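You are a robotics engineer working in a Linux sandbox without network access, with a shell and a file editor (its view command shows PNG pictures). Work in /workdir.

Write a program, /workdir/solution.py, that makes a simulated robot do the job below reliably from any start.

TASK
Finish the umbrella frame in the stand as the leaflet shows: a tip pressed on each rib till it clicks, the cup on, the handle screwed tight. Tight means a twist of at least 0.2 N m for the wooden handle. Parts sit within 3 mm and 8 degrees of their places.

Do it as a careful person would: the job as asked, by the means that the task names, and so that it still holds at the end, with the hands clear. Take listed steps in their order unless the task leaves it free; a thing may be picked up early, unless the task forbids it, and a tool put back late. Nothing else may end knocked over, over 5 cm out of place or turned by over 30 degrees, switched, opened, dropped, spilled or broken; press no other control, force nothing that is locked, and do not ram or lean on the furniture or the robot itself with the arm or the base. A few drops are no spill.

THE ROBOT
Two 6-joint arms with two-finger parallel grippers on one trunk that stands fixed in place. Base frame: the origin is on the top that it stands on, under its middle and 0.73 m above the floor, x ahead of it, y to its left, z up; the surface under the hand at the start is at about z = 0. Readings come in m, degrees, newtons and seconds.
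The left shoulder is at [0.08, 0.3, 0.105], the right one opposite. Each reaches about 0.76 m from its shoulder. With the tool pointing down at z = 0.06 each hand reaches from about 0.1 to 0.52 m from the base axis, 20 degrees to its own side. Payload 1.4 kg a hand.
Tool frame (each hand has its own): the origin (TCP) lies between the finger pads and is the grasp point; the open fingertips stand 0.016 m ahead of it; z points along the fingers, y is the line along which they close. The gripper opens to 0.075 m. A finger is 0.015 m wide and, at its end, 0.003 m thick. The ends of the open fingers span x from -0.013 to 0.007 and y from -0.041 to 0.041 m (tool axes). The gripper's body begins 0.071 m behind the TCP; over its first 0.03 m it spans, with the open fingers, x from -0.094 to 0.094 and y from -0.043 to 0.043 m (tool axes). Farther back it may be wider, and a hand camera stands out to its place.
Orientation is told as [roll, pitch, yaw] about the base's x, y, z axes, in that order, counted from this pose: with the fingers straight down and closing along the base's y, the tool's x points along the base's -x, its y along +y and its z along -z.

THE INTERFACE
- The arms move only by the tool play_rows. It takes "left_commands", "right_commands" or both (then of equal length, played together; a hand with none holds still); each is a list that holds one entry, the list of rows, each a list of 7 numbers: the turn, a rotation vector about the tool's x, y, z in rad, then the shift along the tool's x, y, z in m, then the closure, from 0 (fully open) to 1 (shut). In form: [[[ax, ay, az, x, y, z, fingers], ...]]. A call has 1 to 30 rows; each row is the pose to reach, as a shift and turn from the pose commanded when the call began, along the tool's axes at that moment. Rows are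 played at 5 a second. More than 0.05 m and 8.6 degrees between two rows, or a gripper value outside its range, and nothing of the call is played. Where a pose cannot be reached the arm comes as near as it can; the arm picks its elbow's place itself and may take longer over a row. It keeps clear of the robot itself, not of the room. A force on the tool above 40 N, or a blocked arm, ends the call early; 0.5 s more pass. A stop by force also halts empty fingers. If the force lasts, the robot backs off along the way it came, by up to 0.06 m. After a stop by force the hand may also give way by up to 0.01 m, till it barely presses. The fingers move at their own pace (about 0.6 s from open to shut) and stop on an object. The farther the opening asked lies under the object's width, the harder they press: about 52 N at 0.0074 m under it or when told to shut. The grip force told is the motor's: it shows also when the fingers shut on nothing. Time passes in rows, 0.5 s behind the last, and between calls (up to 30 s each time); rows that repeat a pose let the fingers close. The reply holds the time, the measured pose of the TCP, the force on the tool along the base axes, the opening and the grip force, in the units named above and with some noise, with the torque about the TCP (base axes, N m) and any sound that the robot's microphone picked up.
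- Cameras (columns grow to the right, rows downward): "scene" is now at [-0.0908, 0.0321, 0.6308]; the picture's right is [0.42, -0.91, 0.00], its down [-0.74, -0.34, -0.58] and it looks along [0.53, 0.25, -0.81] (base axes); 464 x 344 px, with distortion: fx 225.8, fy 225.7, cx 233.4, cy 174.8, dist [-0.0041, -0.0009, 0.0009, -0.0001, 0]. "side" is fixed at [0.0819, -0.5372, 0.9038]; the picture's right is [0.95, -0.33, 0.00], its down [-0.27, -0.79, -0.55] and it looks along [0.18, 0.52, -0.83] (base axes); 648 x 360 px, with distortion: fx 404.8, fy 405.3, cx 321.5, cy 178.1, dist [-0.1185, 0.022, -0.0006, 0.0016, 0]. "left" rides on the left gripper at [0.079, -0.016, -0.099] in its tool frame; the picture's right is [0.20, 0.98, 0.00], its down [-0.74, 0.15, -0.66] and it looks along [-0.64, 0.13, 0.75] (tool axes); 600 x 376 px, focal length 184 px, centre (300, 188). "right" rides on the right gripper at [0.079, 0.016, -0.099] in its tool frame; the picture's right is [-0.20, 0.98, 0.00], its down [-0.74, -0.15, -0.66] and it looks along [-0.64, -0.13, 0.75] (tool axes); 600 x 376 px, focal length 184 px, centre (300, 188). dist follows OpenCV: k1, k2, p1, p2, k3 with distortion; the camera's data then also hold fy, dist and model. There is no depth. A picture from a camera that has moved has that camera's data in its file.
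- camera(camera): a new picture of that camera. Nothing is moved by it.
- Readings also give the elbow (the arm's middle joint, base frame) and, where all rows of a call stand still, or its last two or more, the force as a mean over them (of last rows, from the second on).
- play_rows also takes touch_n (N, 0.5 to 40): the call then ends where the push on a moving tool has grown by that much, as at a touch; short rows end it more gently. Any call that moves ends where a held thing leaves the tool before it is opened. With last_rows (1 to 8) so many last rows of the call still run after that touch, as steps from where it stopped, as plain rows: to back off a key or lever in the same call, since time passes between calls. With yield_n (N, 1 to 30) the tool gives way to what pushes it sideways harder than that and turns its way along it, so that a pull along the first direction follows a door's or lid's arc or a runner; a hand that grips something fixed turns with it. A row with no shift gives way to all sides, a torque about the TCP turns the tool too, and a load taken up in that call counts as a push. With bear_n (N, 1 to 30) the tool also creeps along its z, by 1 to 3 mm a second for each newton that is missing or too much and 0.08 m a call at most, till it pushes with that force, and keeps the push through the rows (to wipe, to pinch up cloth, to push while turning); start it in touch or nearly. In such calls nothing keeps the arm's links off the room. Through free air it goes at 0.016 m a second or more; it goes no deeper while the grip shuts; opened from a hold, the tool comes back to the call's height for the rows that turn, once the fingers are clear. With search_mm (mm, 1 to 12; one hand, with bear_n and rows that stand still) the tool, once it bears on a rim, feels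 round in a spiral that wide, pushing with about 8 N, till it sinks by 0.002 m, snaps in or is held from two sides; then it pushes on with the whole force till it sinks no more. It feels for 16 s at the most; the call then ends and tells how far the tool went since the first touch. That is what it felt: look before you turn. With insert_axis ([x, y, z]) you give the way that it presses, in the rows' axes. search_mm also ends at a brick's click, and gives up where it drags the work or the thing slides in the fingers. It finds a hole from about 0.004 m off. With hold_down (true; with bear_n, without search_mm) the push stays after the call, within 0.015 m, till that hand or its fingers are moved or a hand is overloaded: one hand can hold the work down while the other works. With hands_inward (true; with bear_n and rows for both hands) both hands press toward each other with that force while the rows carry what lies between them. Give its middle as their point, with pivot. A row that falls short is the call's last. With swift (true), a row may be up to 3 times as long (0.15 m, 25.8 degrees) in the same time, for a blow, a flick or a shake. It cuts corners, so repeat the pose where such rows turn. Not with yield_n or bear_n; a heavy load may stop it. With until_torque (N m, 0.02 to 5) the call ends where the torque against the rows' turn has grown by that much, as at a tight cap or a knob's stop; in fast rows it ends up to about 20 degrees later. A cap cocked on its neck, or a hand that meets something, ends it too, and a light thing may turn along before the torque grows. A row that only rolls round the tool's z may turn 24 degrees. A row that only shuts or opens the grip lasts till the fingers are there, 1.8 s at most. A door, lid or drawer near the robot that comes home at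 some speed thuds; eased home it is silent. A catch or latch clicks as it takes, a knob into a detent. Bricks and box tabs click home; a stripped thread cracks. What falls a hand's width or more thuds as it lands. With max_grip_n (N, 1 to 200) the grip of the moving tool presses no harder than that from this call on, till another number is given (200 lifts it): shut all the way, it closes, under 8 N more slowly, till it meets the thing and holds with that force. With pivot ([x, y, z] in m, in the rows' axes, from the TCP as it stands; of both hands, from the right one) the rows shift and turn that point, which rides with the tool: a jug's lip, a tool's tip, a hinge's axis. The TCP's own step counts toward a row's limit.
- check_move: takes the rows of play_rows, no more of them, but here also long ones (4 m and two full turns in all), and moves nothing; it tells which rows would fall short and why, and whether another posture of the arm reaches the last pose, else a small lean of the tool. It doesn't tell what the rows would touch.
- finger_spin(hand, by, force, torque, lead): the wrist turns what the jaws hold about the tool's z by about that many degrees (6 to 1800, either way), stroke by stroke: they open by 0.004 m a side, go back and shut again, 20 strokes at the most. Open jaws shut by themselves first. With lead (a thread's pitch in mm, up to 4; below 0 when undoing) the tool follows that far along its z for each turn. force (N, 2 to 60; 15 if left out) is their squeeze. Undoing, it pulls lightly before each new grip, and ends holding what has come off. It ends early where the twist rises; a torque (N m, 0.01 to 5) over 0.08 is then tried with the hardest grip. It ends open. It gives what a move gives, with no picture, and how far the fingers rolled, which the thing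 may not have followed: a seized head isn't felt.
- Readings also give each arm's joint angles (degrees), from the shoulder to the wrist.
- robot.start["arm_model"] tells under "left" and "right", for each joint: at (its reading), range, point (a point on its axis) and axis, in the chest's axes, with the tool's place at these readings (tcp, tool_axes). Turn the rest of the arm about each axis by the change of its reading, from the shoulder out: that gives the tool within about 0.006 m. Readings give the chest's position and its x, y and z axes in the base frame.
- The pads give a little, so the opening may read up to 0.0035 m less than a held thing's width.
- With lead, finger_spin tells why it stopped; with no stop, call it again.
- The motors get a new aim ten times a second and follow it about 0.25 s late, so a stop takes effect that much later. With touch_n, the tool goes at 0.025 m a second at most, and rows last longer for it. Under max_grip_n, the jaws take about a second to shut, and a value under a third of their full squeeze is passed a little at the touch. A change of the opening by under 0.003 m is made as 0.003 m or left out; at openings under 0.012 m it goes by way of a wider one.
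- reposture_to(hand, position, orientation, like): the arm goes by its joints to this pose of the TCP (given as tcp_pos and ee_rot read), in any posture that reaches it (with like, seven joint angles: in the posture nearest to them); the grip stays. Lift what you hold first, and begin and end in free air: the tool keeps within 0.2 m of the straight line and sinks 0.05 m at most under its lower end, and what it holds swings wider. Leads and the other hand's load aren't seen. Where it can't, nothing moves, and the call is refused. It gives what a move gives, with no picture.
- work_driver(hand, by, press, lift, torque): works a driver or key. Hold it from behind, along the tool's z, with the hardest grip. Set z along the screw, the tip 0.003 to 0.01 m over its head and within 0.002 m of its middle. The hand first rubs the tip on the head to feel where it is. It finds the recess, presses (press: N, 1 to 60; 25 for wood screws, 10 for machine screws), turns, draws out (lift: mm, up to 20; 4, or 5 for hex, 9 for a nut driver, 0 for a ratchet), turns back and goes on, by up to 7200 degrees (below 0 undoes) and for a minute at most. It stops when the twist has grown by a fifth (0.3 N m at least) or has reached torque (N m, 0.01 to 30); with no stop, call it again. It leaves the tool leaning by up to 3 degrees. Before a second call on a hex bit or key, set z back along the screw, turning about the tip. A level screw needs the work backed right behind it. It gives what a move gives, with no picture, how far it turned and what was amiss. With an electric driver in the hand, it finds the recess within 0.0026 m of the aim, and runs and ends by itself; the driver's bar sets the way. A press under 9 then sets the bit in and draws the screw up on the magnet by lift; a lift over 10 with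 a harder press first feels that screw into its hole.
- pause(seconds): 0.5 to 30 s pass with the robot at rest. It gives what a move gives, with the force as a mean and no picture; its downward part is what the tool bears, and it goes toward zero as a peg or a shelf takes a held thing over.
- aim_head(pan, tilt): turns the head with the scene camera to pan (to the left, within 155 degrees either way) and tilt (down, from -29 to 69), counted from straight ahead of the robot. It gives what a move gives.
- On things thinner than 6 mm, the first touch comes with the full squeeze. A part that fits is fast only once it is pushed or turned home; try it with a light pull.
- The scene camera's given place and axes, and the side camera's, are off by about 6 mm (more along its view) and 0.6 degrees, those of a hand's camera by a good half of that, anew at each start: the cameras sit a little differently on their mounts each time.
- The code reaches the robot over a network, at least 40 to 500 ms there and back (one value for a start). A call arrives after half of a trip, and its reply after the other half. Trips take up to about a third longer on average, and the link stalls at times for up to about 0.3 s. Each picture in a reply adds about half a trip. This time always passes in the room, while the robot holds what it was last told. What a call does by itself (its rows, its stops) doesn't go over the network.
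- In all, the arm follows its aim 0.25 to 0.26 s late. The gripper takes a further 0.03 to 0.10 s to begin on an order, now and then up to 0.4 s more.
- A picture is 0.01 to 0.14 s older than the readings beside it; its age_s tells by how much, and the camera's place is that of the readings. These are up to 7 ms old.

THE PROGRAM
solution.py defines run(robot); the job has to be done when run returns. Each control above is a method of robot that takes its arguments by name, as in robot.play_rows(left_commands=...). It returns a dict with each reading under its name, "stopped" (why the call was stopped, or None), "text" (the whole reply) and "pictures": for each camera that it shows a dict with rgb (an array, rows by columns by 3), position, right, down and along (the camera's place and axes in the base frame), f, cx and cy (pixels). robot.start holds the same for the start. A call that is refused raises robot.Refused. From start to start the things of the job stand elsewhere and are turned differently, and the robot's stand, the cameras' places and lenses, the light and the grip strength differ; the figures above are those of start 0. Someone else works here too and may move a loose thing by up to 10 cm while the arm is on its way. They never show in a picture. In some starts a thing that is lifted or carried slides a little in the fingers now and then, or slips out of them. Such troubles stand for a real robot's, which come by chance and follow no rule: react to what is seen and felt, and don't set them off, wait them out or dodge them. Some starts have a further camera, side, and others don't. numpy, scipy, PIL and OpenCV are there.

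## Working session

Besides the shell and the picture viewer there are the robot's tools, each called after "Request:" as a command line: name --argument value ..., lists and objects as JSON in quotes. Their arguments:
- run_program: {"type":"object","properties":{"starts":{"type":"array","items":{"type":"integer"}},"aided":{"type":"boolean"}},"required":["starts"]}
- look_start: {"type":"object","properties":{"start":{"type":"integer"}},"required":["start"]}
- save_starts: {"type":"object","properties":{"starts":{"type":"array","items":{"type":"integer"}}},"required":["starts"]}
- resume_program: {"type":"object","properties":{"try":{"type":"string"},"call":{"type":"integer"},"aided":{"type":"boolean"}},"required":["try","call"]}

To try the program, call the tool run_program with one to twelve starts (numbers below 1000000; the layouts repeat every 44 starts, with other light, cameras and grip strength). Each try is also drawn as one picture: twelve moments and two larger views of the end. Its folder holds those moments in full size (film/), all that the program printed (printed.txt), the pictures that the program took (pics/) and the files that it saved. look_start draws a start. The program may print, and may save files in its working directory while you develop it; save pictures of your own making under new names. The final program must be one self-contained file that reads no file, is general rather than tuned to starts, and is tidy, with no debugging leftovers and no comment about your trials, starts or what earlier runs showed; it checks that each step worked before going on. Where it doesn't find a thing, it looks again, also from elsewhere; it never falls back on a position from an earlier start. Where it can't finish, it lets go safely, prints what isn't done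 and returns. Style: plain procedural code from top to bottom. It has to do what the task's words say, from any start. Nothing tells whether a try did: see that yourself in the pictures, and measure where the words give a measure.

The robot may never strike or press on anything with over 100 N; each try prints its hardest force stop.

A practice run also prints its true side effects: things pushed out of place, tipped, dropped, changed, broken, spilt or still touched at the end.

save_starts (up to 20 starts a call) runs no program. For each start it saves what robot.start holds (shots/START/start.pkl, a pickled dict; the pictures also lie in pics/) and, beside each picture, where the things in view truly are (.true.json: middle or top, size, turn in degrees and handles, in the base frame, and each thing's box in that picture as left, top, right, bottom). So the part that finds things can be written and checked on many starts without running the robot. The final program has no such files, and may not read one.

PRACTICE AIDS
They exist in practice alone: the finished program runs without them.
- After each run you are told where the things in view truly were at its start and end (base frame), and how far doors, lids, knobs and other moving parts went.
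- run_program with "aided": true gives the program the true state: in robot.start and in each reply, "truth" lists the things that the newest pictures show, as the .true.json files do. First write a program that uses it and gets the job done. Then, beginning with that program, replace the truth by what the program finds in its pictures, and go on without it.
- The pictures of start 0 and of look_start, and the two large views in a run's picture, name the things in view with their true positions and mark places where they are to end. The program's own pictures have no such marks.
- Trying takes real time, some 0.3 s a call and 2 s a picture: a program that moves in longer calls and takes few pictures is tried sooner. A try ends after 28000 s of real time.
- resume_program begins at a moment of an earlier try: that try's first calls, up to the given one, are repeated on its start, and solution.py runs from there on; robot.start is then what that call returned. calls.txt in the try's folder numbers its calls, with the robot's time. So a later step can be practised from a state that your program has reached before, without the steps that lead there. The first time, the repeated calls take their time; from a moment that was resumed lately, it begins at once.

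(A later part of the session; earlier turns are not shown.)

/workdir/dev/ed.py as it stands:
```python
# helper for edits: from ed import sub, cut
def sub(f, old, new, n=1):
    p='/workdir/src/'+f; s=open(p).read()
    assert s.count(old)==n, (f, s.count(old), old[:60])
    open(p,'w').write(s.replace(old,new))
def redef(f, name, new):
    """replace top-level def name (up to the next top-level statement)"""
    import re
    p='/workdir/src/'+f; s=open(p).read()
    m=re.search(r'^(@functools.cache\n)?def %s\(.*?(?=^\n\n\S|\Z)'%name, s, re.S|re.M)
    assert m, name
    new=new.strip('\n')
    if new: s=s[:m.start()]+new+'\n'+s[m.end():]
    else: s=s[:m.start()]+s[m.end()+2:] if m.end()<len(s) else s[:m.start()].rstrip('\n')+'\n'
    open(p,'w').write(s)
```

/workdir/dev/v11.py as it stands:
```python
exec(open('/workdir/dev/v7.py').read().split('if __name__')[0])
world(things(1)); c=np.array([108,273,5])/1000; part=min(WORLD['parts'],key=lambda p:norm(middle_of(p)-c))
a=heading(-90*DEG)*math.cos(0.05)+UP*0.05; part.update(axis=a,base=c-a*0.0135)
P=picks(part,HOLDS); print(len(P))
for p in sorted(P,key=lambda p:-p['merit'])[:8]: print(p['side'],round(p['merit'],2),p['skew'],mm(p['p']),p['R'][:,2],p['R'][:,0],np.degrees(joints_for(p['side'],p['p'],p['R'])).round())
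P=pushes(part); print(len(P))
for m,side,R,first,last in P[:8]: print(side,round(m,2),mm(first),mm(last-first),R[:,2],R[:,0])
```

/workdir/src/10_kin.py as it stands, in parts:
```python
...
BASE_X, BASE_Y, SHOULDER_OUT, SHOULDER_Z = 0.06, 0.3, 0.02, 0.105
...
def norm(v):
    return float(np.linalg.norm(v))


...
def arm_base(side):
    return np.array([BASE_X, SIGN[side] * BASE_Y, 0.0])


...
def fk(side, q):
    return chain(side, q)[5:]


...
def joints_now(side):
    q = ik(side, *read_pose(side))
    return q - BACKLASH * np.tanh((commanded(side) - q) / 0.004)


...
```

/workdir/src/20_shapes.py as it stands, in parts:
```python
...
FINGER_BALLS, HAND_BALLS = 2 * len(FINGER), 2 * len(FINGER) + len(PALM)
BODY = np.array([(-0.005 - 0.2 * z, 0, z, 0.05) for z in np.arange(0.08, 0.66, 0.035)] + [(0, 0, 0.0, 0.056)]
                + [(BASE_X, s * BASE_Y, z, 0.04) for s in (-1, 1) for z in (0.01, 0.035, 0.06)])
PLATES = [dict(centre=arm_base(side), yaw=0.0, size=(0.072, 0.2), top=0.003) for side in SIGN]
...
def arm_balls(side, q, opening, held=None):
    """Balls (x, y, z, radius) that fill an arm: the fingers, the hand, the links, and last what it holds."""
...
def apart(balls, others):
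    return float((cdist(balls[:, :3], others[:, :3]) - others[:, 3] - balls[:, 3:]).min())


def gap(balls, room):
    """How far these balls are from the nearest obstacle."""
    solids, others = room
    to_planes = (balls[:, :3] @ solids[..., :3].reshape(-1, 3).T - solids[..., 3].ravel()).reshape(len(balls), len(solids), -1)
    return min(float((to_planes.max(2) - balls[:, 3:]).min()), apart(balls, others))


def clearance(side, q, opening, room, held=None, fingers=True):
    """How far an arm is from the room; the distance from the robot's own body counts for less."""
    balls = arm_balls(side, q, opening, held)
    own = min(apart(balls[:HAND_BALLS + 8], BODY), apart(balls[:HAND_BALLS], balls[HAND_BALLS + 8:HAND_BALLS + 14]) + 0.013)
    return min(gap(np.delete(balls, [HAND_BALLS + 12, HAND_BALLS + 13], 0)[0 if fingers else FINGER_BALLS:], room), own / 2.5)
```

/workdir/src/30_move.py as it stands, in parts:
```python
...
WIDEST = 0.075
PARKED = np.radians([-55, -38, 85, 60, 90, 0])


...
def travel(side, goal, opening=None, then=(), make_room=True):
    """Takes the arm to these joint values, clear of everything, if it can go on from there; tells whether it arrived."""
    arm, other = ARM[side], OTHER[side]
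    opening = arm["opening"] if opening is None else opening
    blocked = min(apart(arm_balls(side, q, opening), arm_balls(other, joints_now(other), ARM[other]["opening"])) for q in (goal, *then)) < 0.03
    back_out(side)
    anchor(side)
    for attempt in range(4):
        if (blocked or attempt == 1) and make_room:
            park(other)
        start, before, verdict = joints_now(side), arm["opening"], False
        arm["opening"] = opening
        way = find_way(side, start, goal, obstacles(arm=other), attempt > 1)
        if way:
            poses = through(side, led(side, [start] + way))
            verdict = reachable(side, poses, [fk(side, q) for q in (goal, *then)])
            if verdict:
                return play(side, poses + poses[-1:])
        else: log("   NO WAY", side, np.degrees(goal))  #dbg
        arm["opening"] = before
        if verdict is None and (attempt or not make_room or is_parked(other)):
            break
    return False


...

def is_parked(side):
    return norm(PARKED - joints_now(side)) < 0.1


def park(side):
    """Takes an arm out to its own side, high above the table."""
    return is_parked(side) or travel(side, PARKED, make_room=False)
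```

```bash
cd /workdir && python3 - <<'E'
import sys; sys.path.insert(0,'/workdir/dev')
from ed import sub, redef
redef('20_shapes.py','clearance','''def clearance(side, q, opening, room, held=None, fingers=True):
    """How far an arm is from the room; the robot keeps its hands well off its own body, so that distance counts for less."""
    balls = arm_balls(side, q, opening, held)
    own = min(apart(balls[FINGER_BALLS:HAND_BALLS + 8], BODY), apart(balls[:FINGER_BALLS], BODY[:-6]),
              apart(balls[:HAND_BALLS], balls[HAND_BALLS + 8:HAND_BALLS + 14]) + 0.013)
    return min(gap(np.delete(balls, [HAND_BALLS + 12, HAND_BALLS + 13], 0)[0 if fingers else FINGER_BALLS:], room), own / 2.5,
               apart(balls[:FINGER_BALLS], BODY[-6:]))
''')
sub('20_shapes.py','s * BASE_Y, z, 0.04) for s in (-1, 1) for z in (0.01, 0.035, 0.06)])','s * BASE_Y, z, 0.037) for s in (-1, 1) for z in (0.008, 0.03, 0.052)])')
sub('30_move.py','PARKED = np.radians([-55, -38, 85, 60, 90, 0])\n','PARKED, TURNED_AWAY = np.radians([[-55, -38, 85, 60, 90, 0], [-100, -12, 75, 85, 90, 0]])\n')
sub('30_move.py','''            park(other)
        start, before''','''            park(other, TURNED_AWAY if norm((fk(side, goal)[0] - arm_base(other))[:2]) < 0.17 else PARKED)
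        start, before''')
redef('30_move.py','is_parked','''def is_parked(side):
    return min(norm(posture - joints_now(side)) for posture in (PARKED, TURNED_AWAY)) < 0.1
''')
redef('30_move.py','park','''def park(side, posture=PARKED):
    """Takes an arm out to its own side, high above the table."""
    return norm(posture - joints_now(side)) < 0.1 or travel(side, posture, make_room=False)
''')
E
python3 dev/v11.py; grep -n "" src/30_move.py | sed -n '/def travel/,/return False/p'
```

```text
13
right 0.11 13 [110.5 260.8  15.3] [-0.1591  0.689  -0.7071] [ 0.1591 -0.689  -0.7071] [ 82.  41.  82.  13.  75. -15.]
right 0.1 0 [108.9 261.   18.7] [-0.1703  0.5736 -0.8013] [-0.1193 -0.8192 -0.561 ] [81. 49. 64. 33. 75. -1.]
right 0.09 -13 [107.  262.   18.7] [-0.0885  0.4542 -0.8865] [-0.2895 -0.8633 -0.4134] [82. 58. 44. 52. 81. 10.]
right 0.09 13 [111.3 261.7  18.6] [-0.295   0.5206 -0.8013] [ 0.0681 -0.825  -0.561 ] [ 79.  54.  55.  42.  67. -14.]
right 0.08 0 [108.  260.4  15.3] [ 0.      0.7071 -0.7071] [-0.     -0.7071 -0.7071] [84. 40. 85. 10. 86. -4.]
left 0.06 13 [111.3 265.5  19. ] [-0.441   0.1638 -0.8824] [-0.1147  0.9649  0.2364] [ 39.  -6. 145.  68.  81. -43.]
right 0.06 0 [109.8 261.   18.9] [-0.3332  0.5736 -0.7483] [-0.2333 -0.8192 -0.524 ] [77. 51. 62. 34. 63.  3.]
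left 0.05 13 [111.5 264.4  18.5] [-0.4542  0.3289 -0.828 ] [-0.0364  0.9217  0.3861] [ 45.   4. 142.  68.  85. -39.]
20
right -0.06 [114.4 294.2  15.1] [ -0. -50.   0.] [-0.1184  0.6713 -0.7317] [-0.9848 -0.1736 -0.    ]
right -0.07 [116.7 293.9  15.1] [ -0. -50.   0.] [-0.3408  0.5903 -0.7317] [-0.866 -0.5   -0.   ]
right -0.08 [110.2 289.8  17.4] [ -0. -50.   0.] [ 0.1947  0.3372 -0.9211] [-0.866  0.5   -0.   ]
right -0.1 [111.4 292.5  15.1] [ -0. -50.   0.] [ 0.1184  0.6713 -0.7317] [-0.9848  0.1736 -0.    ]
right -0.12 [112.2 290.9  17.4] [ -0. -50.   0.] [ 0.0676  0.3835 -0.9211] [-0.9848  0.1736 -0.    ]
left -0.22 [117.9 294.2  15.1] [ -0. -50.   0.] [-0.5222  0.4381 -0.7317] [-0.6428 -0.766  -0.    ]
left -0.25 [118.  297.7  15.1] [ -0. -50.   0.] [-0.6405  0.2331 -0.7317] [-0.342  -0.9397 -0.    ]
left -0.28 [116.7 293.9  15.1] [ -0. -50.   0.] [-0.3408  0.5903 -0.7317] [-0.866 -0.5   -0.   ]
156:def travel(side, goal, opening=None, then=(), make_room=True):
157:    """Takes the arm to these joint values, clear of everything, if it can go on from there; tells whether it arrived."""
158:    arm, other = ARM[side], OTHER[side]
159:    opening = arm["opening"] if opening is None else opening
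160:    blocked = min(apart(arm_balls(side, q, opening), arm_balls(other, joints_now(other), ARM[other]["opening"])) for q in (goal, *then)) < 0.03
161:    back_out(side)
162:    anchor(side)
163:    for attempt in range(4):
164:        if (blocked or attempt == 1) and make_room:
165:            park(other, TURNED_AWAY if norm((fk(side, goal)[0] - arm_base(other))[:2]) < 0.17 else PARKED)
166:        start, before, verdict = joints_now(side), arm["opening"], False
167:        arm["opening"] = opening
168:        way = find_way(side, start, goal, obstacles(arm=other), attempt > 1)
169:        if way:
170:            poses = through(side, led(side, [start] + way))
171:            verdict = reachable(side, poses, [fk(side, q) for q in (goal, *then)])
172:            if verdict:
173:                return play(side, poses + poses[-1:])
174:        else: log("   NO WAY", side, np.degrees(goal))  #dbg
175:        arm["opening"] = before
176:        if verdict is None and (attempt or not make_room or is_parked(other)):
177:            break
178:    return False
```

```bash
cd /workdir && wc -l src/*.py && cat src/10_kin.py src/20_shapes.py
```

```text
    62 src/00_head.py
   171 src/10_kin.py
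   192 src/20_shapes.py
   241 src/30_move.py
   271 src/40_see.py
    56 src/45_look.py
    69 src/50_begin.py
   230 src/55_find.py
   129 src/58_survey.py
   215 src/60_plan.py
   138 src/65_pick.py
   183 src/70_fit.py
    79 src/80_screw.py
    78 src/90_run.py
  2114 total


# ---------------------------------------------------------------- rotations and kinematics

DOWN_POSE = np.diag([-1.0, 1.0, -1.0])
BASE_X, BASE_Y, SHOULDER_OUT, SHOULDER_Z = 0.06, 0.3, 0.02, 0.105
UPPER, FORE, FORE_BEND, WRIST = 0.264, 0.2522, 13.76 * DEG, 0.0739
TCP_FROM_WRIST = np.array([0.044, 0.0, 0.1663])
LIMITS = np.radians([[-148, 173], [-88, 118], [2, 175], [-88, 88], [2, 178], [-118, 118]])
STIFFNESS = np.array([80.0, 80, 80, 10, 10, 10])
BACKLASH = np.radians([0.2, 0.06, 0.06, 0.06, 0.05, 0.05])
CAL_SIGMA = np.r_[np.radians([1, 1, 1.5, 2.5, 2.5, 3]), 0.02, 0.02, 0.005, [0.001] * 3]


def rot(v):
    return cv2.Rodrigues(np.asarray(v, float))[0]


def rotvec(R):
    return Rotation.from_matrix(R).as_rotvec()


def rx(a):
    c, s = math.cos(a), math.sin(a)
    return np.array([[1, 0, 0], [0, c, -s], [0, s, c]])


def ry(a):
    c, s = math.cos(a), math.sin(a)
    return np.array([[c, 0, s], [0, 1, 0], [-s, 0, c]])


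def rz(a):
    c, s = math.cos(a), math.sin(a)
    return np.array([[c, -s, 0], [s, c, 0], [0, 0, 1]])


def norm(v):
    return float(np.linalg.norm(v))


def unit(v):
    return np.asarray(v, float) / (norm(v) + 1e-12)


def heading(yaw):
    return np.array([math.cos(yaw), math.sin(yaw), 0.0])


def yaw_of(v):
    return math.atan2(v[1], v[0])


def angle_between(a, b):
    return math.atan2(norm(np.cross(a, b)), float(a @ b))


def turn_onto(a, b):
    """The least rotation that takes direction a to direction b."""
    return rot(unit(np.cross(a, b)) * angle_between(a, b))


def tool_axes(yaw, lean):
    """Tool axes with level jaws and the fingers leaning from straight down toward the heading yaw."""
    return rz(yaw) @ ry(-lean) @ DOWN_POSE


def arm_base(side):
    return np.array([BASE_X, SIGN[side] * BASE_Y, 0.0])


def chain(side, q):
    """Shoulder, elbow, wrist, the crossing of the last two axes, the fifth axis, the TCP and the tool's axes."""
    s = SIGN[side]
    R = rz(-s * q[0])
    shoulder = arm_base(side) + UP * SHOULDER_Z + R[:, 0] * SHOULDER_OUT
    elbow = shoulder + (R @ ry(q[1]))[:, 2] * UPPER
    wrist = elbow + (R @ ry(q[1] + q[2] - FORE_BEND))[:, 2] * FORE
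    R = R @ ry(q[1] + q[2] + q[3])
    cross = wrist + R[:, 2] * WRIST
    axes = R @ rx(-s * (q[4] - math.pi / 2)) @ rz(-s * q[5])
    return shoulder, elbow, wrist, cross, R[:, 0], cross + axes @ TCP_FROM_WRIST, axes


def fk(side, q):
    return chain(side, q)[5:]


def ik(side, p, R):
    s = SIGN[side]
    w = p - R @ TCP_FROM_WRIST - arm_base(side) - UP * SHOULDER_Z
    M = rz(-yaw_of(w)) @ R
    pitch = math.atan2(M[0, 2], M[2, 2]) % (2 * math.pi)
    u = math.hypot(w[0], w[1]) - SHOULDER_OUT - WRIST * math.sin(pitch)
    v = w[2] - WRIST * math.cos(pitch)
    c = (u * u + v * v - UPPER ** 2 - FORE ** 2) / (2 * UPPER * FORE)
    if abs(c) > 1:
        return None
    bend = math.acos(c)
    q2 = math.atan2(u, v) - math.atan2(FORE * math.sin(bend), UPPER + FORE * c)
    q3 = bend + FORE_BEND
    q5 = math.pi / 2 + s * math.asin(max(-1.0, min(1.0, M[1, 2])))
    return np.array([-s * yaw_of(w), q2, q3, pitch - q2 - q3, q5, -s * math.atan2(M[1, 0], M[1, 1])])


def slack(q):
    """How far the joints are from their ends, from a stretched elbow and from the wrist's dead point."""
    if q is None:
        return -1.0
    return float(min((q - LIMITS[:, 0]).min(), (LIMITS[:, 1] - q).min(), q[2] - 30 * DEG, 72 * DEG - abs(q[4] - math.pi / 2)))


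def bearing(side, q, point, force):
    """The command under which the soft joints, standing at q, push with this force at a point of the tool."""
    places = [p + R @ point for p, R in (true_pose(side, q + d) for d in np.eye(7, 6, -1) * 1e-6)]
    return q + (places[1:] - places[0]) @ force / 1e-6 / STIFFNESS


def friction_lag(side, q, ways):
    """How far the command has to lead joints that turn these ways; that grows with the weight that they bear."""
    shoulder, _, wrist, cross, _, tcp, _ = chain(side, q)
    arm_out, hand_out = norm((wrist - shoulder)[:2]), norm(((cross + tcp) / 2 - wrist)[:2])
    lag = np.radians([0.65, 0.25 + (4.1 - 1.1 * ways[1]) * arm_out, 1.05, 0.85 + 3.5 * hand_out, 0.88, 0.9])
    return ways * (lag + np.where(ways > 0, *ARM[side]["drag"]))


def true_pose(side, q, cal=None):
    """Where the tool truly is at these joint readings: with joint, base and tool offsets."""
    cal = ARM[side]["cal"] if cal is None else cal
    p, R = fk(side, q + cal[:6])
    return p + cal[6:9] + R @ cal[9:], R


def joints_for(side, p, R):
    cal = ARM[side]["cal"]
    q = ik(side, p - cal[6:9] - R @ cal[9:], R)
    return None if q is None else q - cal[:6]


def read_pose(side):
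    reply = LINK["reply"]
    turn = Rotation.from_euler("xyz", reply[side + "_ee_rot"], degrees=True).as_matrix()
    return np.array(reply[side + "_tcp_pos"], float), turn @ DOWN_POSE


def commanded(side):
    return ik(side, *ARM[side]["command"])


def joints_now(side):
    q = ik(side, *read_pose(side))
    return q - BACKLASH * np.tanh((commanded(side) - q) / 0.004)


def tool(side):
    return true_pose(side, joints_now(side))


def start_error(side, cal):
    return true_pose(side, ARM[side]["first"], cal)[0] - fk(side, ARM[side]["first"])[0]


def calibrate(side):
    """Fits the arm's offsets to the tool poses that its camera has measured; the readings are right at the start pose."""
    def misfit(cal):
        rows = []
        for q, p, R in ARM[side]["seen"][-14:]:
            pm, Rm = true_pose(side, q, cal)
            rows.append(np.r_[(pm - p) / 0.001, rotvec(Rm @ R.T) / 0.006])
        return np.r_[np.ravel(rows), cal / CAL_SIGMA, start_error(side, cal) / WORLD["doubt"]]
    ARM[side]["cal"] = least_squares(misfit, ARM[side]["cal"], loss="soft_l1", f_scale=1.5, x_scale=CAL_SIGMA, max_nfev=15).x


# ---------------------------------------------------------------- the things' shapes

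# The stand, about the middle of its foot.
FOOT_R, FOOT_H = 0.072, 0.014
RING_OUT, RING_IN, RING_TOP, RING_BOTTOM = 0.0667, 0.0528, 0.1567, 0.1512
RIB_CIRCLE, RIB_R, RIB_TOP = 0.06, 0.0013, 0.185
POST_CIRCLE, POST_R = 0.063, 0.0028
SHAFT_R, STUD_TOP = 0.0037, 0.21

# The parts are turned bodies. Heights count along the axis from the end that goes onto the frame.
# profile: (height, radius) in mm; rims: height, radius and the way the end faces; fill: balls (height, radius) that fill it;
# grip: height and width where the fingers take it; mouth: where its hole begins.
# On the frame, a part that is lower than caught has its rib or the stud in the hole, and at seat it is home.
SHAPES = {
    "tip": dict(profile=[(0, 4.3), (11.8, 4.3), (16.2, 3.3), (17.2, 4.06), (18.6, 5.07), (20.2, 5.61), (22.2, 5.61), (23.8, 5.07),
                         (25.2, 4.06), (26.3, 2.55), (26.9, 0.9)],
                rims=[], fill=[(0.003, 0.0046), (0.008, 0.0046), (0.013, 0.0046), (0.0212, 0.0058)],
                height=0.027, grip=(0.0212, 0.0114), mouth=0.0, caught=0.1838, seat=0.173),
    "cup": dict(profile=[(0, 19), (15, 19), (16, 18.5)],
                rims=[(0.016, 0.0187, 1), (0.016, 0.0039, 1)], fill=[(0.008, 0.02)],
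                height=0.016, grip=(0.009, 0.038), mouth=0.015, caught=0.182, seat=0.1785),
    "handle": dict(profile=[(0, 13.2), (20, 13.2), (28, 13.7), (36, 14.8), (44, 15.7), (50, 15.9), (55.5, 15.3), (62, 10.9)],
                   rims=[(0.0, 0.0132, -1), (0.0, 0.0044, -1), (0.062, 0.0109, 1)],
                   fill=[(0.01, 0.0138), (0.018, 0.0138), (0.027, 0.014), (0.037, 0.0152), (0.047, 0.016)],
                   height=0.062, grip=(0.046, 0.0315), mouth=0.0, caught=0.203, seat=0.1945),
}
BOARD_SIZES, BOARD_TOP = ((0.2, 0.12), (0.15, 0.08)), 0.012
LEAFLET_WIDTH, LEAFLET_DEPTH, LEAFLET_HEIGHT, LEAFLET_LEAN = 0.42, 0.2, 0.268, 26 * DEG


def finger_balls():
    """Balls (x, y beyond the pad, z, radius) that fill a finger, in tool axes."""
    balls = []
    for z, thick in ((0.0145, 0.003), (0.009, 0.0036), (0.002, 0.0046), (-0.006, 0.006), (-0.015, 0.008),
                     (-0.026, 0.013), (-0.04, 0.02), (-0.055, 0.024)):
        front, back = 0.0065 - thick / 2, -0.002 - (0.0145 - z) * 1.02 + 0.6 * (thick - 0.003) * (z > -0.05)
        balls += [(x, thick / 2, z, thick / 2) for x in np.linspace(front, back, 2 + int((front - back) / 0.013))]
    return np.array(balls)


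FINGER = finger_balls()
PALM = np.array([(x, y, -0.074, 0.017) for x in (-0.081, -0.044, -0.007) for y in (-0.035, 0, 0.035)]
                + [(-0.044, 0, z, 0.036) for z in (-0.105, -0.135, -0.17)]
                + [(x, 0.016 * x / 0.08, -0.113 + 0.07 * x, 0.009) for x in (0.0, 0.016, 0.032, 0.048, 0.064)]
                + [(0.087, y, -0.106, 0.018) for y in (0.008, 0.024)])
FINGER_BALLS, HAND_BALLS = 2 * len(FINGER), 2 * len(FINGER) + len(PALM)
BODY = np.array([(-0.005 - 0.2 * z, 0, z, 0.05) for z in np.arange(0.08, 0.66, 0.035)] + [(0, 0, 0.0, 0.056)]
                + [(BASE_X, s * BASE_Y, z, 0.037) for s in (-1, 1) for z in (0.008, 0.03, 0.052)])
PLATES = [dict(centre=arm_base(side), yaw=0.0, size=(0.072, 0.2), top=0.003) for side in SIGN]
CAGE = np.array([(*(RIB_CIRCLE * heading(a) + UP * 0.154), 0.008) for a in np.arange(40) * math.pi / 20]
                + [(*(POST_CIRCLE * heading((k + 0.25) * math.pi / 2) + UP * z), 0.004) for k in range(4) for z in np.arange(0.02, 0.15, 0.011)])


def top_of(target):
    """The upper end of the stud, or of the rib with this number."""
    return WORLD["stand"] + (UP * STUD_TOP if target == "stud" else RIB_CIRCLE * heading(target * math.pi / 4) + UP * RIB_TOP)


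def seated(kind, target):
    return dict(kind=kind, base=top_of(target) * [1, 1, 0] + UP * SHAPES[kind]["seat"], axis=UP)


def in_tool(part, p, R):
    return dict(kind=part["kind"], base=(part["base"] - p) @ R, axis=part["axis"] @ R)


def in_world(held, p, R):
    return dict(kind=held["kind"], base=p + R @ held["base"], axis=R @ held["axis"])


def part_balls(part):
    fill = np.array(SHAPES[part["kind"]]["fill"])
    return np.c_[part["base"] + fill[:, :1] * part["axis"], fill[:, 1]]


def point_of(part, height):
    return part["base"] + height * part["axis"]


def middle_of(part):
    return point_of(part, SHAPES[part["kind"]]["height"] / 2)


def grip_point(part):
    return point_of(part, SHAPES[part["kind"]]["grip"][0])


def fingers_at(p, R, opening):
    finger = FINGER + [0, opening / 2, 0, 0]
    both = np.vstack([finger, finger * [1, -1, 1, 1]])
    return np.c_[p + both[:, :3] @ R.T, both[:, 3]]


def arm_balls(side, q, opening, held=None):
    """Balls (x, y, z, radius) that fill an arm: the fingers, the hand, the links, and last what it holds."""
    cal = ARM[side]["cal"]
    shoulder, elbow, wrist, cross, fifth, tcp, R = chain(side, q + cal[:6])
    tcp = tcp + cal[6:9] + R @ cal[9:]
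    knuckle = elbow - 0.06 * (rz(-SIGN[side] * q[0]) @ ry(q[1] + q[2]))[:, 0]
    t = np.linspace(0, 1, 6)[:, None]
    links = np.vstack([cross - 0.062 * fifth, (wrist + cross) / 2, wrist + t * (knuckle - wrist), elbow + t * (shoulder - elbow)])
    balls = [fingers_at(tcp, R, opening), np.c_[tcp + PALM[:, :3] * [1, -SIGN[side], 1] @ R.T, PALM[:, 3]],
             np.c_[links + cal[6:9], np.full(len(links), 0.048)]]
    return np.vstack(balls + ([part_balls(in_world(held, tcp, R))] if held else []))


def solid(normals, points):
    """A convex solid as 14 planes (outward normal, offset)."""
    planes = [np.r_[n, n @ p] for n, p in zip(normals, points)]
    return np.array(planes + planes[:1] * (14 - len(planes)))


def block(centre, yaw, length, width, top):
    a, b = heading(yaw), heading(yaw + math.pi / 2)
    return solid([a, -a, b, -b, UP], [centre + a * length / 2, centre - a * length / 2, centre + b * width / 2, centre - b * width / 2, UP * top])


def cone(centre, radius, flare, top):
    sides = [heading(k * 2 * math.pi / 13) for k in range(13)]
    return solid([unit(n - flare * UP) for n in sides] + [UP], [centre + radius * n for n in sides] + [UP * top])


def leaflet_solid():
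    corner, yaw = WORLD["leaflet"]
    back, along = heading(yaw), heading(yaw - math.pi / 2)
    face = -back * math.cos(LEAFLET_LEAN) + UP * math.sin(LEAFLET_LEAN)
    return solid([face, back, -along, along, UP],
                 [corner, corner + back * LEAFLET_DEPTH, corner, corner + along * LEAFLET_WIDTH, UP * LEAFLET_HEIGHT])


def support_under(points, margin=0.0):
    """The height of the table, a board, an arm's plate or the stand's foot under points or within a margin of them."""
    height = FOOT_H * (np.linalg.norm((points - WORLD["stand"])[..., :2], axis=-1) < FOOT_R + margin)
    for board in WORLD["boards"] + PLATES:
        local = (points - board["centre"]) @ rz(board["yaw"])
        height = np.maximum(height, board["top"] * ((np.abs(local[..., :2]) - np.array(board["size"]) / 2).max(-1) < margin))
    return height


def frame_balls(skip=None):
    """The ribs, the stud and what is already on them; skip names a rib's number or "stud"."""
    balls = [np.array([(*(top_of(k) - UP * d), 0.002) for d in (0.002, 0.008, 0.014, 0.02)]) for k in range(8) if k != skip]
    balls += [part_balls(seated("tip", k)) for k in WORLD["tipped"]]
    if skip != "stud":
        balls.append([(*(WORLD["stand"] + UP * z), r) for z, r in ((0.166, 0.008), (0.183, 0.009), (0.196, 0.005), (0.206, 0.005))])
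        balls += [part_balls(seated(kind, "stud")) for kind in WORLD["on stud"]]
    return np.vstack(balls)


def board_pegs(board):
    if board["size"] == BOARD_SIZES[0]:
        spots = [(x, y, 0.018, 0.002) for x in (-0.075, -0.025, 0.025, 0.075) for y in (-0.03, 0.03)]
    else:
        spots = [(0.04, 0.0, 0.019, 0.006)]
    return np.array([(*(board["centre"] + rz(board["yaw"]) @ s[:3]), s[3]) for s in spots])


def obstacles(skip=None, floor=True, arm=None):
    """What there is to keep clear of, as solids and balls: all but skip, with or without the floor, and an arm."""
    stand = WORLD["stand"]
    solids = [cone(stand, 0.014, 0.35, RING_TOP), leaflet_solid(), solid([heading(math.pi)], [heading(0) * WORLD["wall"]])]
    balls = [CAGE + np.r_[stand, 0], frame_balls(skip), *map(board_pegs, WORLD["boards"])]
    balls += [part_balls(part) for part in WORLD["parts"] if part is not skip]
    if floor:
        solids += [solid([UP], [0 * UP]), cone(stand, FOOT_R, 0.0, FOOT_H)]
        solids += [block(b["centre"], b["yaw"], *b["size"], b["top"]) for b in WORLD["boards"] + PLATES]
    if arm:
        whole = arm_balls(arm, joints_now(arm), ARM[arm]["opening"], ARM[arm]["held"])
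        balls.append(np.vstack([whole[:FINGER_BALLS:4], whole[FINGER_BALLS:]]) + [0, 0, 0, 0.012])
    return np.array(solids), np.vstack(balls)


def apart(balls, others):
    return float((cdist(balls[:, :3], others[:, :3]) - others[:, 3] - balls[:, 3:]).min())


def gap(balls, room):
    """How far these balls are from the nearest obstacle."""
    solids, others = room
    to_planes = (balls[:, :3] @ solids[..., :3].reshape(-1, 3).T - solids[..., 3].ravel()).reshape(len(balls), len(solids), -1)
    return min(float((to_planes.max(2) - balls[:, 3:]).min()), apart(balls, others))


def clearance(side, q, opening, room, held=None, fingers=True):
    """How far an arm is from the room; the robot keeps its hands well off its own body, so that distance counts for less."""
    balls = arm_balls(side, q, opening, held)
    own = min(apart(balls[FINGER_BALLS:HAND_BALLS + 8], BODY), apart(balls[:FINGER_BALLS], BODY[:-6]),
              apart(balls[:HAND_BALLS], balls[HAND_BALLS + 8:HAND_BALLS + 14]) + 0.013)
    return min(gap(np.delete(balls, [HAND_BALLS + 12, HAND_BALLS + 13], 0)[0 if fingers else FINGER_BALLS:], room), own / 2.5,
               apart(balls[:FINGER_BALLS], BODY[-6:]))
```

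```bash
cd /workdir && cat src/30_move.py
```

```text
# ---------------------------------------------------------------- moving

WIDEST = 0.075
PARKED, TURNED_AWAY = np.radians([[-55, -38, 85, 60, 90, 0], [-100, -12, 75, 85, 90, 0]])


def rows_to(side, poses):
    """The rows for these poses; their turns go on smoothly past half a turn."""
    (p0, R0), rows, last = ARM[side]["command"], [], np.zeros(3)
    closure = min(1.0, max(0.0, 1 - ARM[side]["opening"] / WIDEST))
    for p, R in poses:
        turn = rotvec(R0.T @ R)
        last = min(turn, turn - 2 * math.pi * unit(turn), key=lambda v: norm(v - last))
        rows.append([*map(float, last), *map(float, R0.T @ (p - p0)), closure])
    return {side + "_commands": [rows]}


def take(reply):
    LINK["reply"] = reply
    LINK["heard"] += str(reply.get("heard", "")) + " "
    note("move", reply)  #dbg
    if reply.get("heard"): log("   HEARD", reply["heard"])  #dbg


def anchor(side, pose=None):
    """After a stop the commanded pose is known only roughly; this commands it, or another pose, anew in absolute terms."""
    if not ARM[side]["adrift"]:
        return
    p, R = pose or ARM[side]["command"]
    turn = Rotation.from_matrix(R @ DOWN_POSE.T).as_euler("xyz", degrees=True)
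    like = np.insert(np.degrees(ik(side, p, R)), 2, 0.0)
    try:
        reply = LINK["robot"].reposture_to(hand=side, position=[*map(float, p)], orientation=[*map(float, turn)], like=[*map(float, like)])
    except LINK["robot"].Refused:
        log("   REFUSED anchor")  #dbg
        return
    ARM[side].update(command=(p, R), adrift=False)
    take(reply)


def play(side, poses, **options):
    """Plays the poses as rows; tells whether they all were played."""
    for i in range(0, len(poses), 30):
        batch = poses[i:i + 30]
        reply = LINK["robot"].play_rows(**rows_to(side, batch), **options)
        ARM[side]["command"] = batch[-1]
        take(reply)
        short = re.search(r"out of reach.*?row (\d+)", reply["text"])
        if reply["stopped"] or short: log("   STOP", reply["stopped"], [l for l in reply["text"].split("\n") if "reach" in l])  #dbg
        if reply["stopped"]:
            for each in SIGN:
                ARM[each].update(command=read_pose(each), adrift=True)
            return False
        if short:
            ARM[side].update(command=batch[int(short[1]) - 1], adrift=True)
            anchor(side, read_pose(side))
            return False
    return True


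def reachable(side, poses, ahead=()):
    """Asks the robot whether it would play these poses and those ahead of them; None if the last is out of reach by any way."""
    poses = [*poses[::-math.ceil(len(poses) / (30 - len(ahead)))][::-1], *ahead]
    try:
        reply = LINK["robot"].check_move(**rows_to(side, poses))
    except LINK["robot"].Refused:
        log("   REFUSED check")  #dbg
        return False
    note("check", reply)  #dbg
    if "fall short" in reply["text"]: log("   CHECK", len(poses), reply["text"][:250])  #dbg
    return None if "no clear posture" in reply["text"] else "fall short" not in reply["text"]


def joint_line(side, qa, qb, step=0.04, turn=8 * DEG):
    """Poses along a straight line in the joints, no farther apart than step and turn."""
    n = 1
    while True:
        poses = [fk(side, qa + (qb - qa) * k / n) for k in range(n + 1)]
        worst = max(max(norm(b[0] - a[0]) / step, norm(rotvec(a[1].T @ b[1])) / turn) for a, b in zip(poses, poses[1:]))
        if worst < 1:
            return poses[1:]
        n = max(n + 1, math.ceil(n * worst))


def through(side, points, **pace):
    """Poses from the present command through these joint values."""
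    points = [commanded(side), *np.clip(points, *LIMITS.T)]
    return [pose for qa, qb in zip(points, points[1:]) for pose in joint_line(side, qa, qb, **pace)]


def led(side, points):
    """The commands that take joints with friction through these values, which begin where they are."""
    return [q + friction_lag(side, q, np.tanh((qb - qa) / 0.002)) for qa, qb in zip(points, points[1:]) for q in (qa, qb)]


def find_way(side, start, goal, room, refused):
    """Joint values to pass through on a short way that keeps clear of the room, or None."""
    arm = ARM[side]
    opening = max(arm["opening"], LINK["reply"][side + "_grip_width"])
    ends = [(fk(side, q)[0], clearance(side, q, opening, room, arm["held"])) for q in (start, goal)]

    def free(q):
        p = fk(side, q)[0]
        need = min(0.022, *(0.8 * gap - 0.002 + 0.15 * norm(p - end) for end, gap in ends))
        return clearance(side, q, opening, room, arm["held"]) >= need

    def open_between(qa, qb):
        n = 2 + int(norm((qb - qa) * weights) / 0.012)
        return all(free(qa + (qb - qa) * t) for t in RANDOM.permutation(np.arange(1, n) / n))

    weights = np.array([0.45, 0.4, 0.35, 0.25, 0.18, 0.13])
    nodes, verdicts = [start, goal], {(0, 1): False} if refused else {}
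    for spread in (0, 0.15, 0.3, 0.5, 0.7):
        if spread:
            for _ in range(40):
                q = start + (goal - start) * RANDOM.choice([0, 1, RANDOM.random()], p=[0.3, 0.3, 0.4])
                q = q + spread * (RANDOM.normal(size=6) * [0.8, 0.7, 0.7, 0.7, 0.7, 0.7] + [0, -0.7, -0.3, 0, 0, 0])
                if slack(q) > min(2 * DEG, slack(start), slack(goal)) and free(q):
                    nodes.append(q)
        cost = cdist(nodes * weights, nodes * weights) + 0.02
        for _ in range(60):
            for edge, is_open in verdicts.items():
                if not is_open:
                    cost[edge] = cost[edge[::-1]] = 0
            length, before = dijkstra(cost, indices=0, return_predecessors=True)
            if not np.isfinite(length[1]):
                break
            way = [1]
            while way[0]:
                way.insert(0, before[way[0]])
            for edge in map(tuple, map(sorted, zip(way, way[1:]))):
                if edge not in verdicts:
                    verdicts[edge] = open_between(nodes[edge[0]], nodes[edge[1]])
                if not verdicts[edge]:
                    break
            else:
                return [nodes[i] for i in way[1:]]
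    return None


def back_out(side):
    """Draws a hand straight up or back where it stands in touch with something."""
    def room_at(q):
        return clearance(side, q, LINK["reply"][side + "_grip_width"], obstacles(), ARM[side]["held"]) if slack(q) > -5 * DEG else -1.0

    p, R = tool(side)
    for way, far in itertools.product((UP, unit(UP - R[:, 2]), -R[:, 2]), (0.025, 0.045)) if room_at(joints_now(side)) < -0.001 else ():
        if room_at(joints_for(side, p + way * far, R)) > 0.003:
            log("   BACK OUT", side, mm(p), way, far, mm(room_at(joints_now(side))))  #dbg
            slide(side, p + way * far, R, step=0.008)
            break


def travel(side, goal, opening=None, then=(), make_room=True):
    """Takes the arm to these joint values, clear of everything, if it can go on from there; tells whether it arrived."""
    arm, other = ARM[side], OTHER[side]
    opening = arm["opening"] if opening is None else opening
    blocked = min(apart(arm_balls(side, q, opening), arm_balls(other, joints_now(other), ARM[other]["opening"])) for q in (goal, *then)) < 0.03
    back_out(side)
    anchor(side)
    for attempt in range(4):
        if (blocked or attempt == 1) and make_room:
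            park(other, TURNED_AWAY if norm((fk(side, goal)[0] - arm_base(other))[:2]) < 0.17 else PARKED)
        start, before, verdict = joints_now(side), arm["opening"], False
        arm["opening"] = opening
        way = find_way(side, start, goal, obstacles(arm=other), attempt > 1)
        if way:
            poses = through(side, led(side, [start] + way))
            verdict = reachable(side, poses, [fk(side, q) for q in (goal, *then)])
            if verdict:
                return play(side, poses + poses[-1:])
        else: log("   NO WAY", side, np.degrees(goal))  #dbg
        arm["opening"] = before
        if verdict is None and (attempt or not make_room or is_parked(other)):
            break
    return False


def slide(side, p, R, step=0.012):
    """Takes the tool along a straight line."""
    p0, R0 = tool(side)
    turn = rotvec(R @ R0.T)
    n = math.ceil(max(norm(p - p0) / step, norm(turn) / (5 * DEG), 1))
    line = [joints_for(side, p0 + (p - p0) * k / n, rot(turn * k / n) @ R0) for k in range(n + 1)]
    if any(q is None for q in line):
        return False
    points = led(side, line)[1::2]
    return play(side, through(side, points + points[-1:]))


def settle(side, p, R, tolerance, tries=5, above=UP):
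    """Comes down on a pose again and again, as the joints stick, and learns from each miss how far they trail."""
    goal, higher = joints_for(side, p, R), joints_for(side, p + above * 0.007, R)
    if goal is None or higher is None:
        return False
    ways = np.where(goal - higher < -1e-4, -1.0, 1.0)
    run_up = goal - higher + ways * 0.6 * DEG
    anchor(side)
    for _ in range(tries):
        back, aim = led(side, [joints_now(side), goal - run_up])[1], goal + friction_lag(side, goal, ways)
        if not play(side, through(side, [back, back] + [aim - share * run_up for share in (1, 0.6, 0.35, 0.2, 0.1, 0.04, 0.01, 0)], step=0.03)):
            return False
        short, miss = ways * (goal - joints_now(side)), tool(side)[0] - p
        ARM[side]["drag"] = np.clip(ARM[side]["drag"] + 0.45 * short * [ways > 0, ways < 0], -0.8 * DEG, 0.8 * DEG)
        log("      settle", mm(miss), np.degrees(commanded(side) - joints_now(side)).round(1))  #dbg
        if norm(miss[:2]) < tolerance and abs(miss[2]) < 0.002:
            break
    return True


def creep(side, shift, step=0.003):
    """Goes on by a small shift, keeping the lead that the command has over the joints."""
    p, R = tool(side)
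    n = max(math.ceil(norm(shift) / step), 1)
    line = [joints_for(side, p + shift * k / n, R) for k in range(n + 1)]
    if any(q is None for q in line):
        return False
    points = [commanded(side) + q - line[0] for q in line[1:]]
    return play(side, through(side, points + points[-1:]))


def ease_off(side):
    play(side, through(side, [joints_now(side)] * 2))


def grip(side, opening, **options):
    """Opens or shuts the fingers where they are; tells how wide they end."""
    ARM[side]["opening"] = opening
    play(side, [ARM[side]["command"]] * 3, **options)
    return LINK["reply"][side + "_grip_width"]


def is_parked(side):
    return min(norm(posture - joints_now(side)) for posture in (PARKED, TURNED_AWAY)) < 0.1


def park(side, posture=PARKED):
    """Takes an arm out to its own side, high above the table."""
    return norm(posture - joints_now(side)) < 0.1 or travel(side, posture, make_room=False)
```

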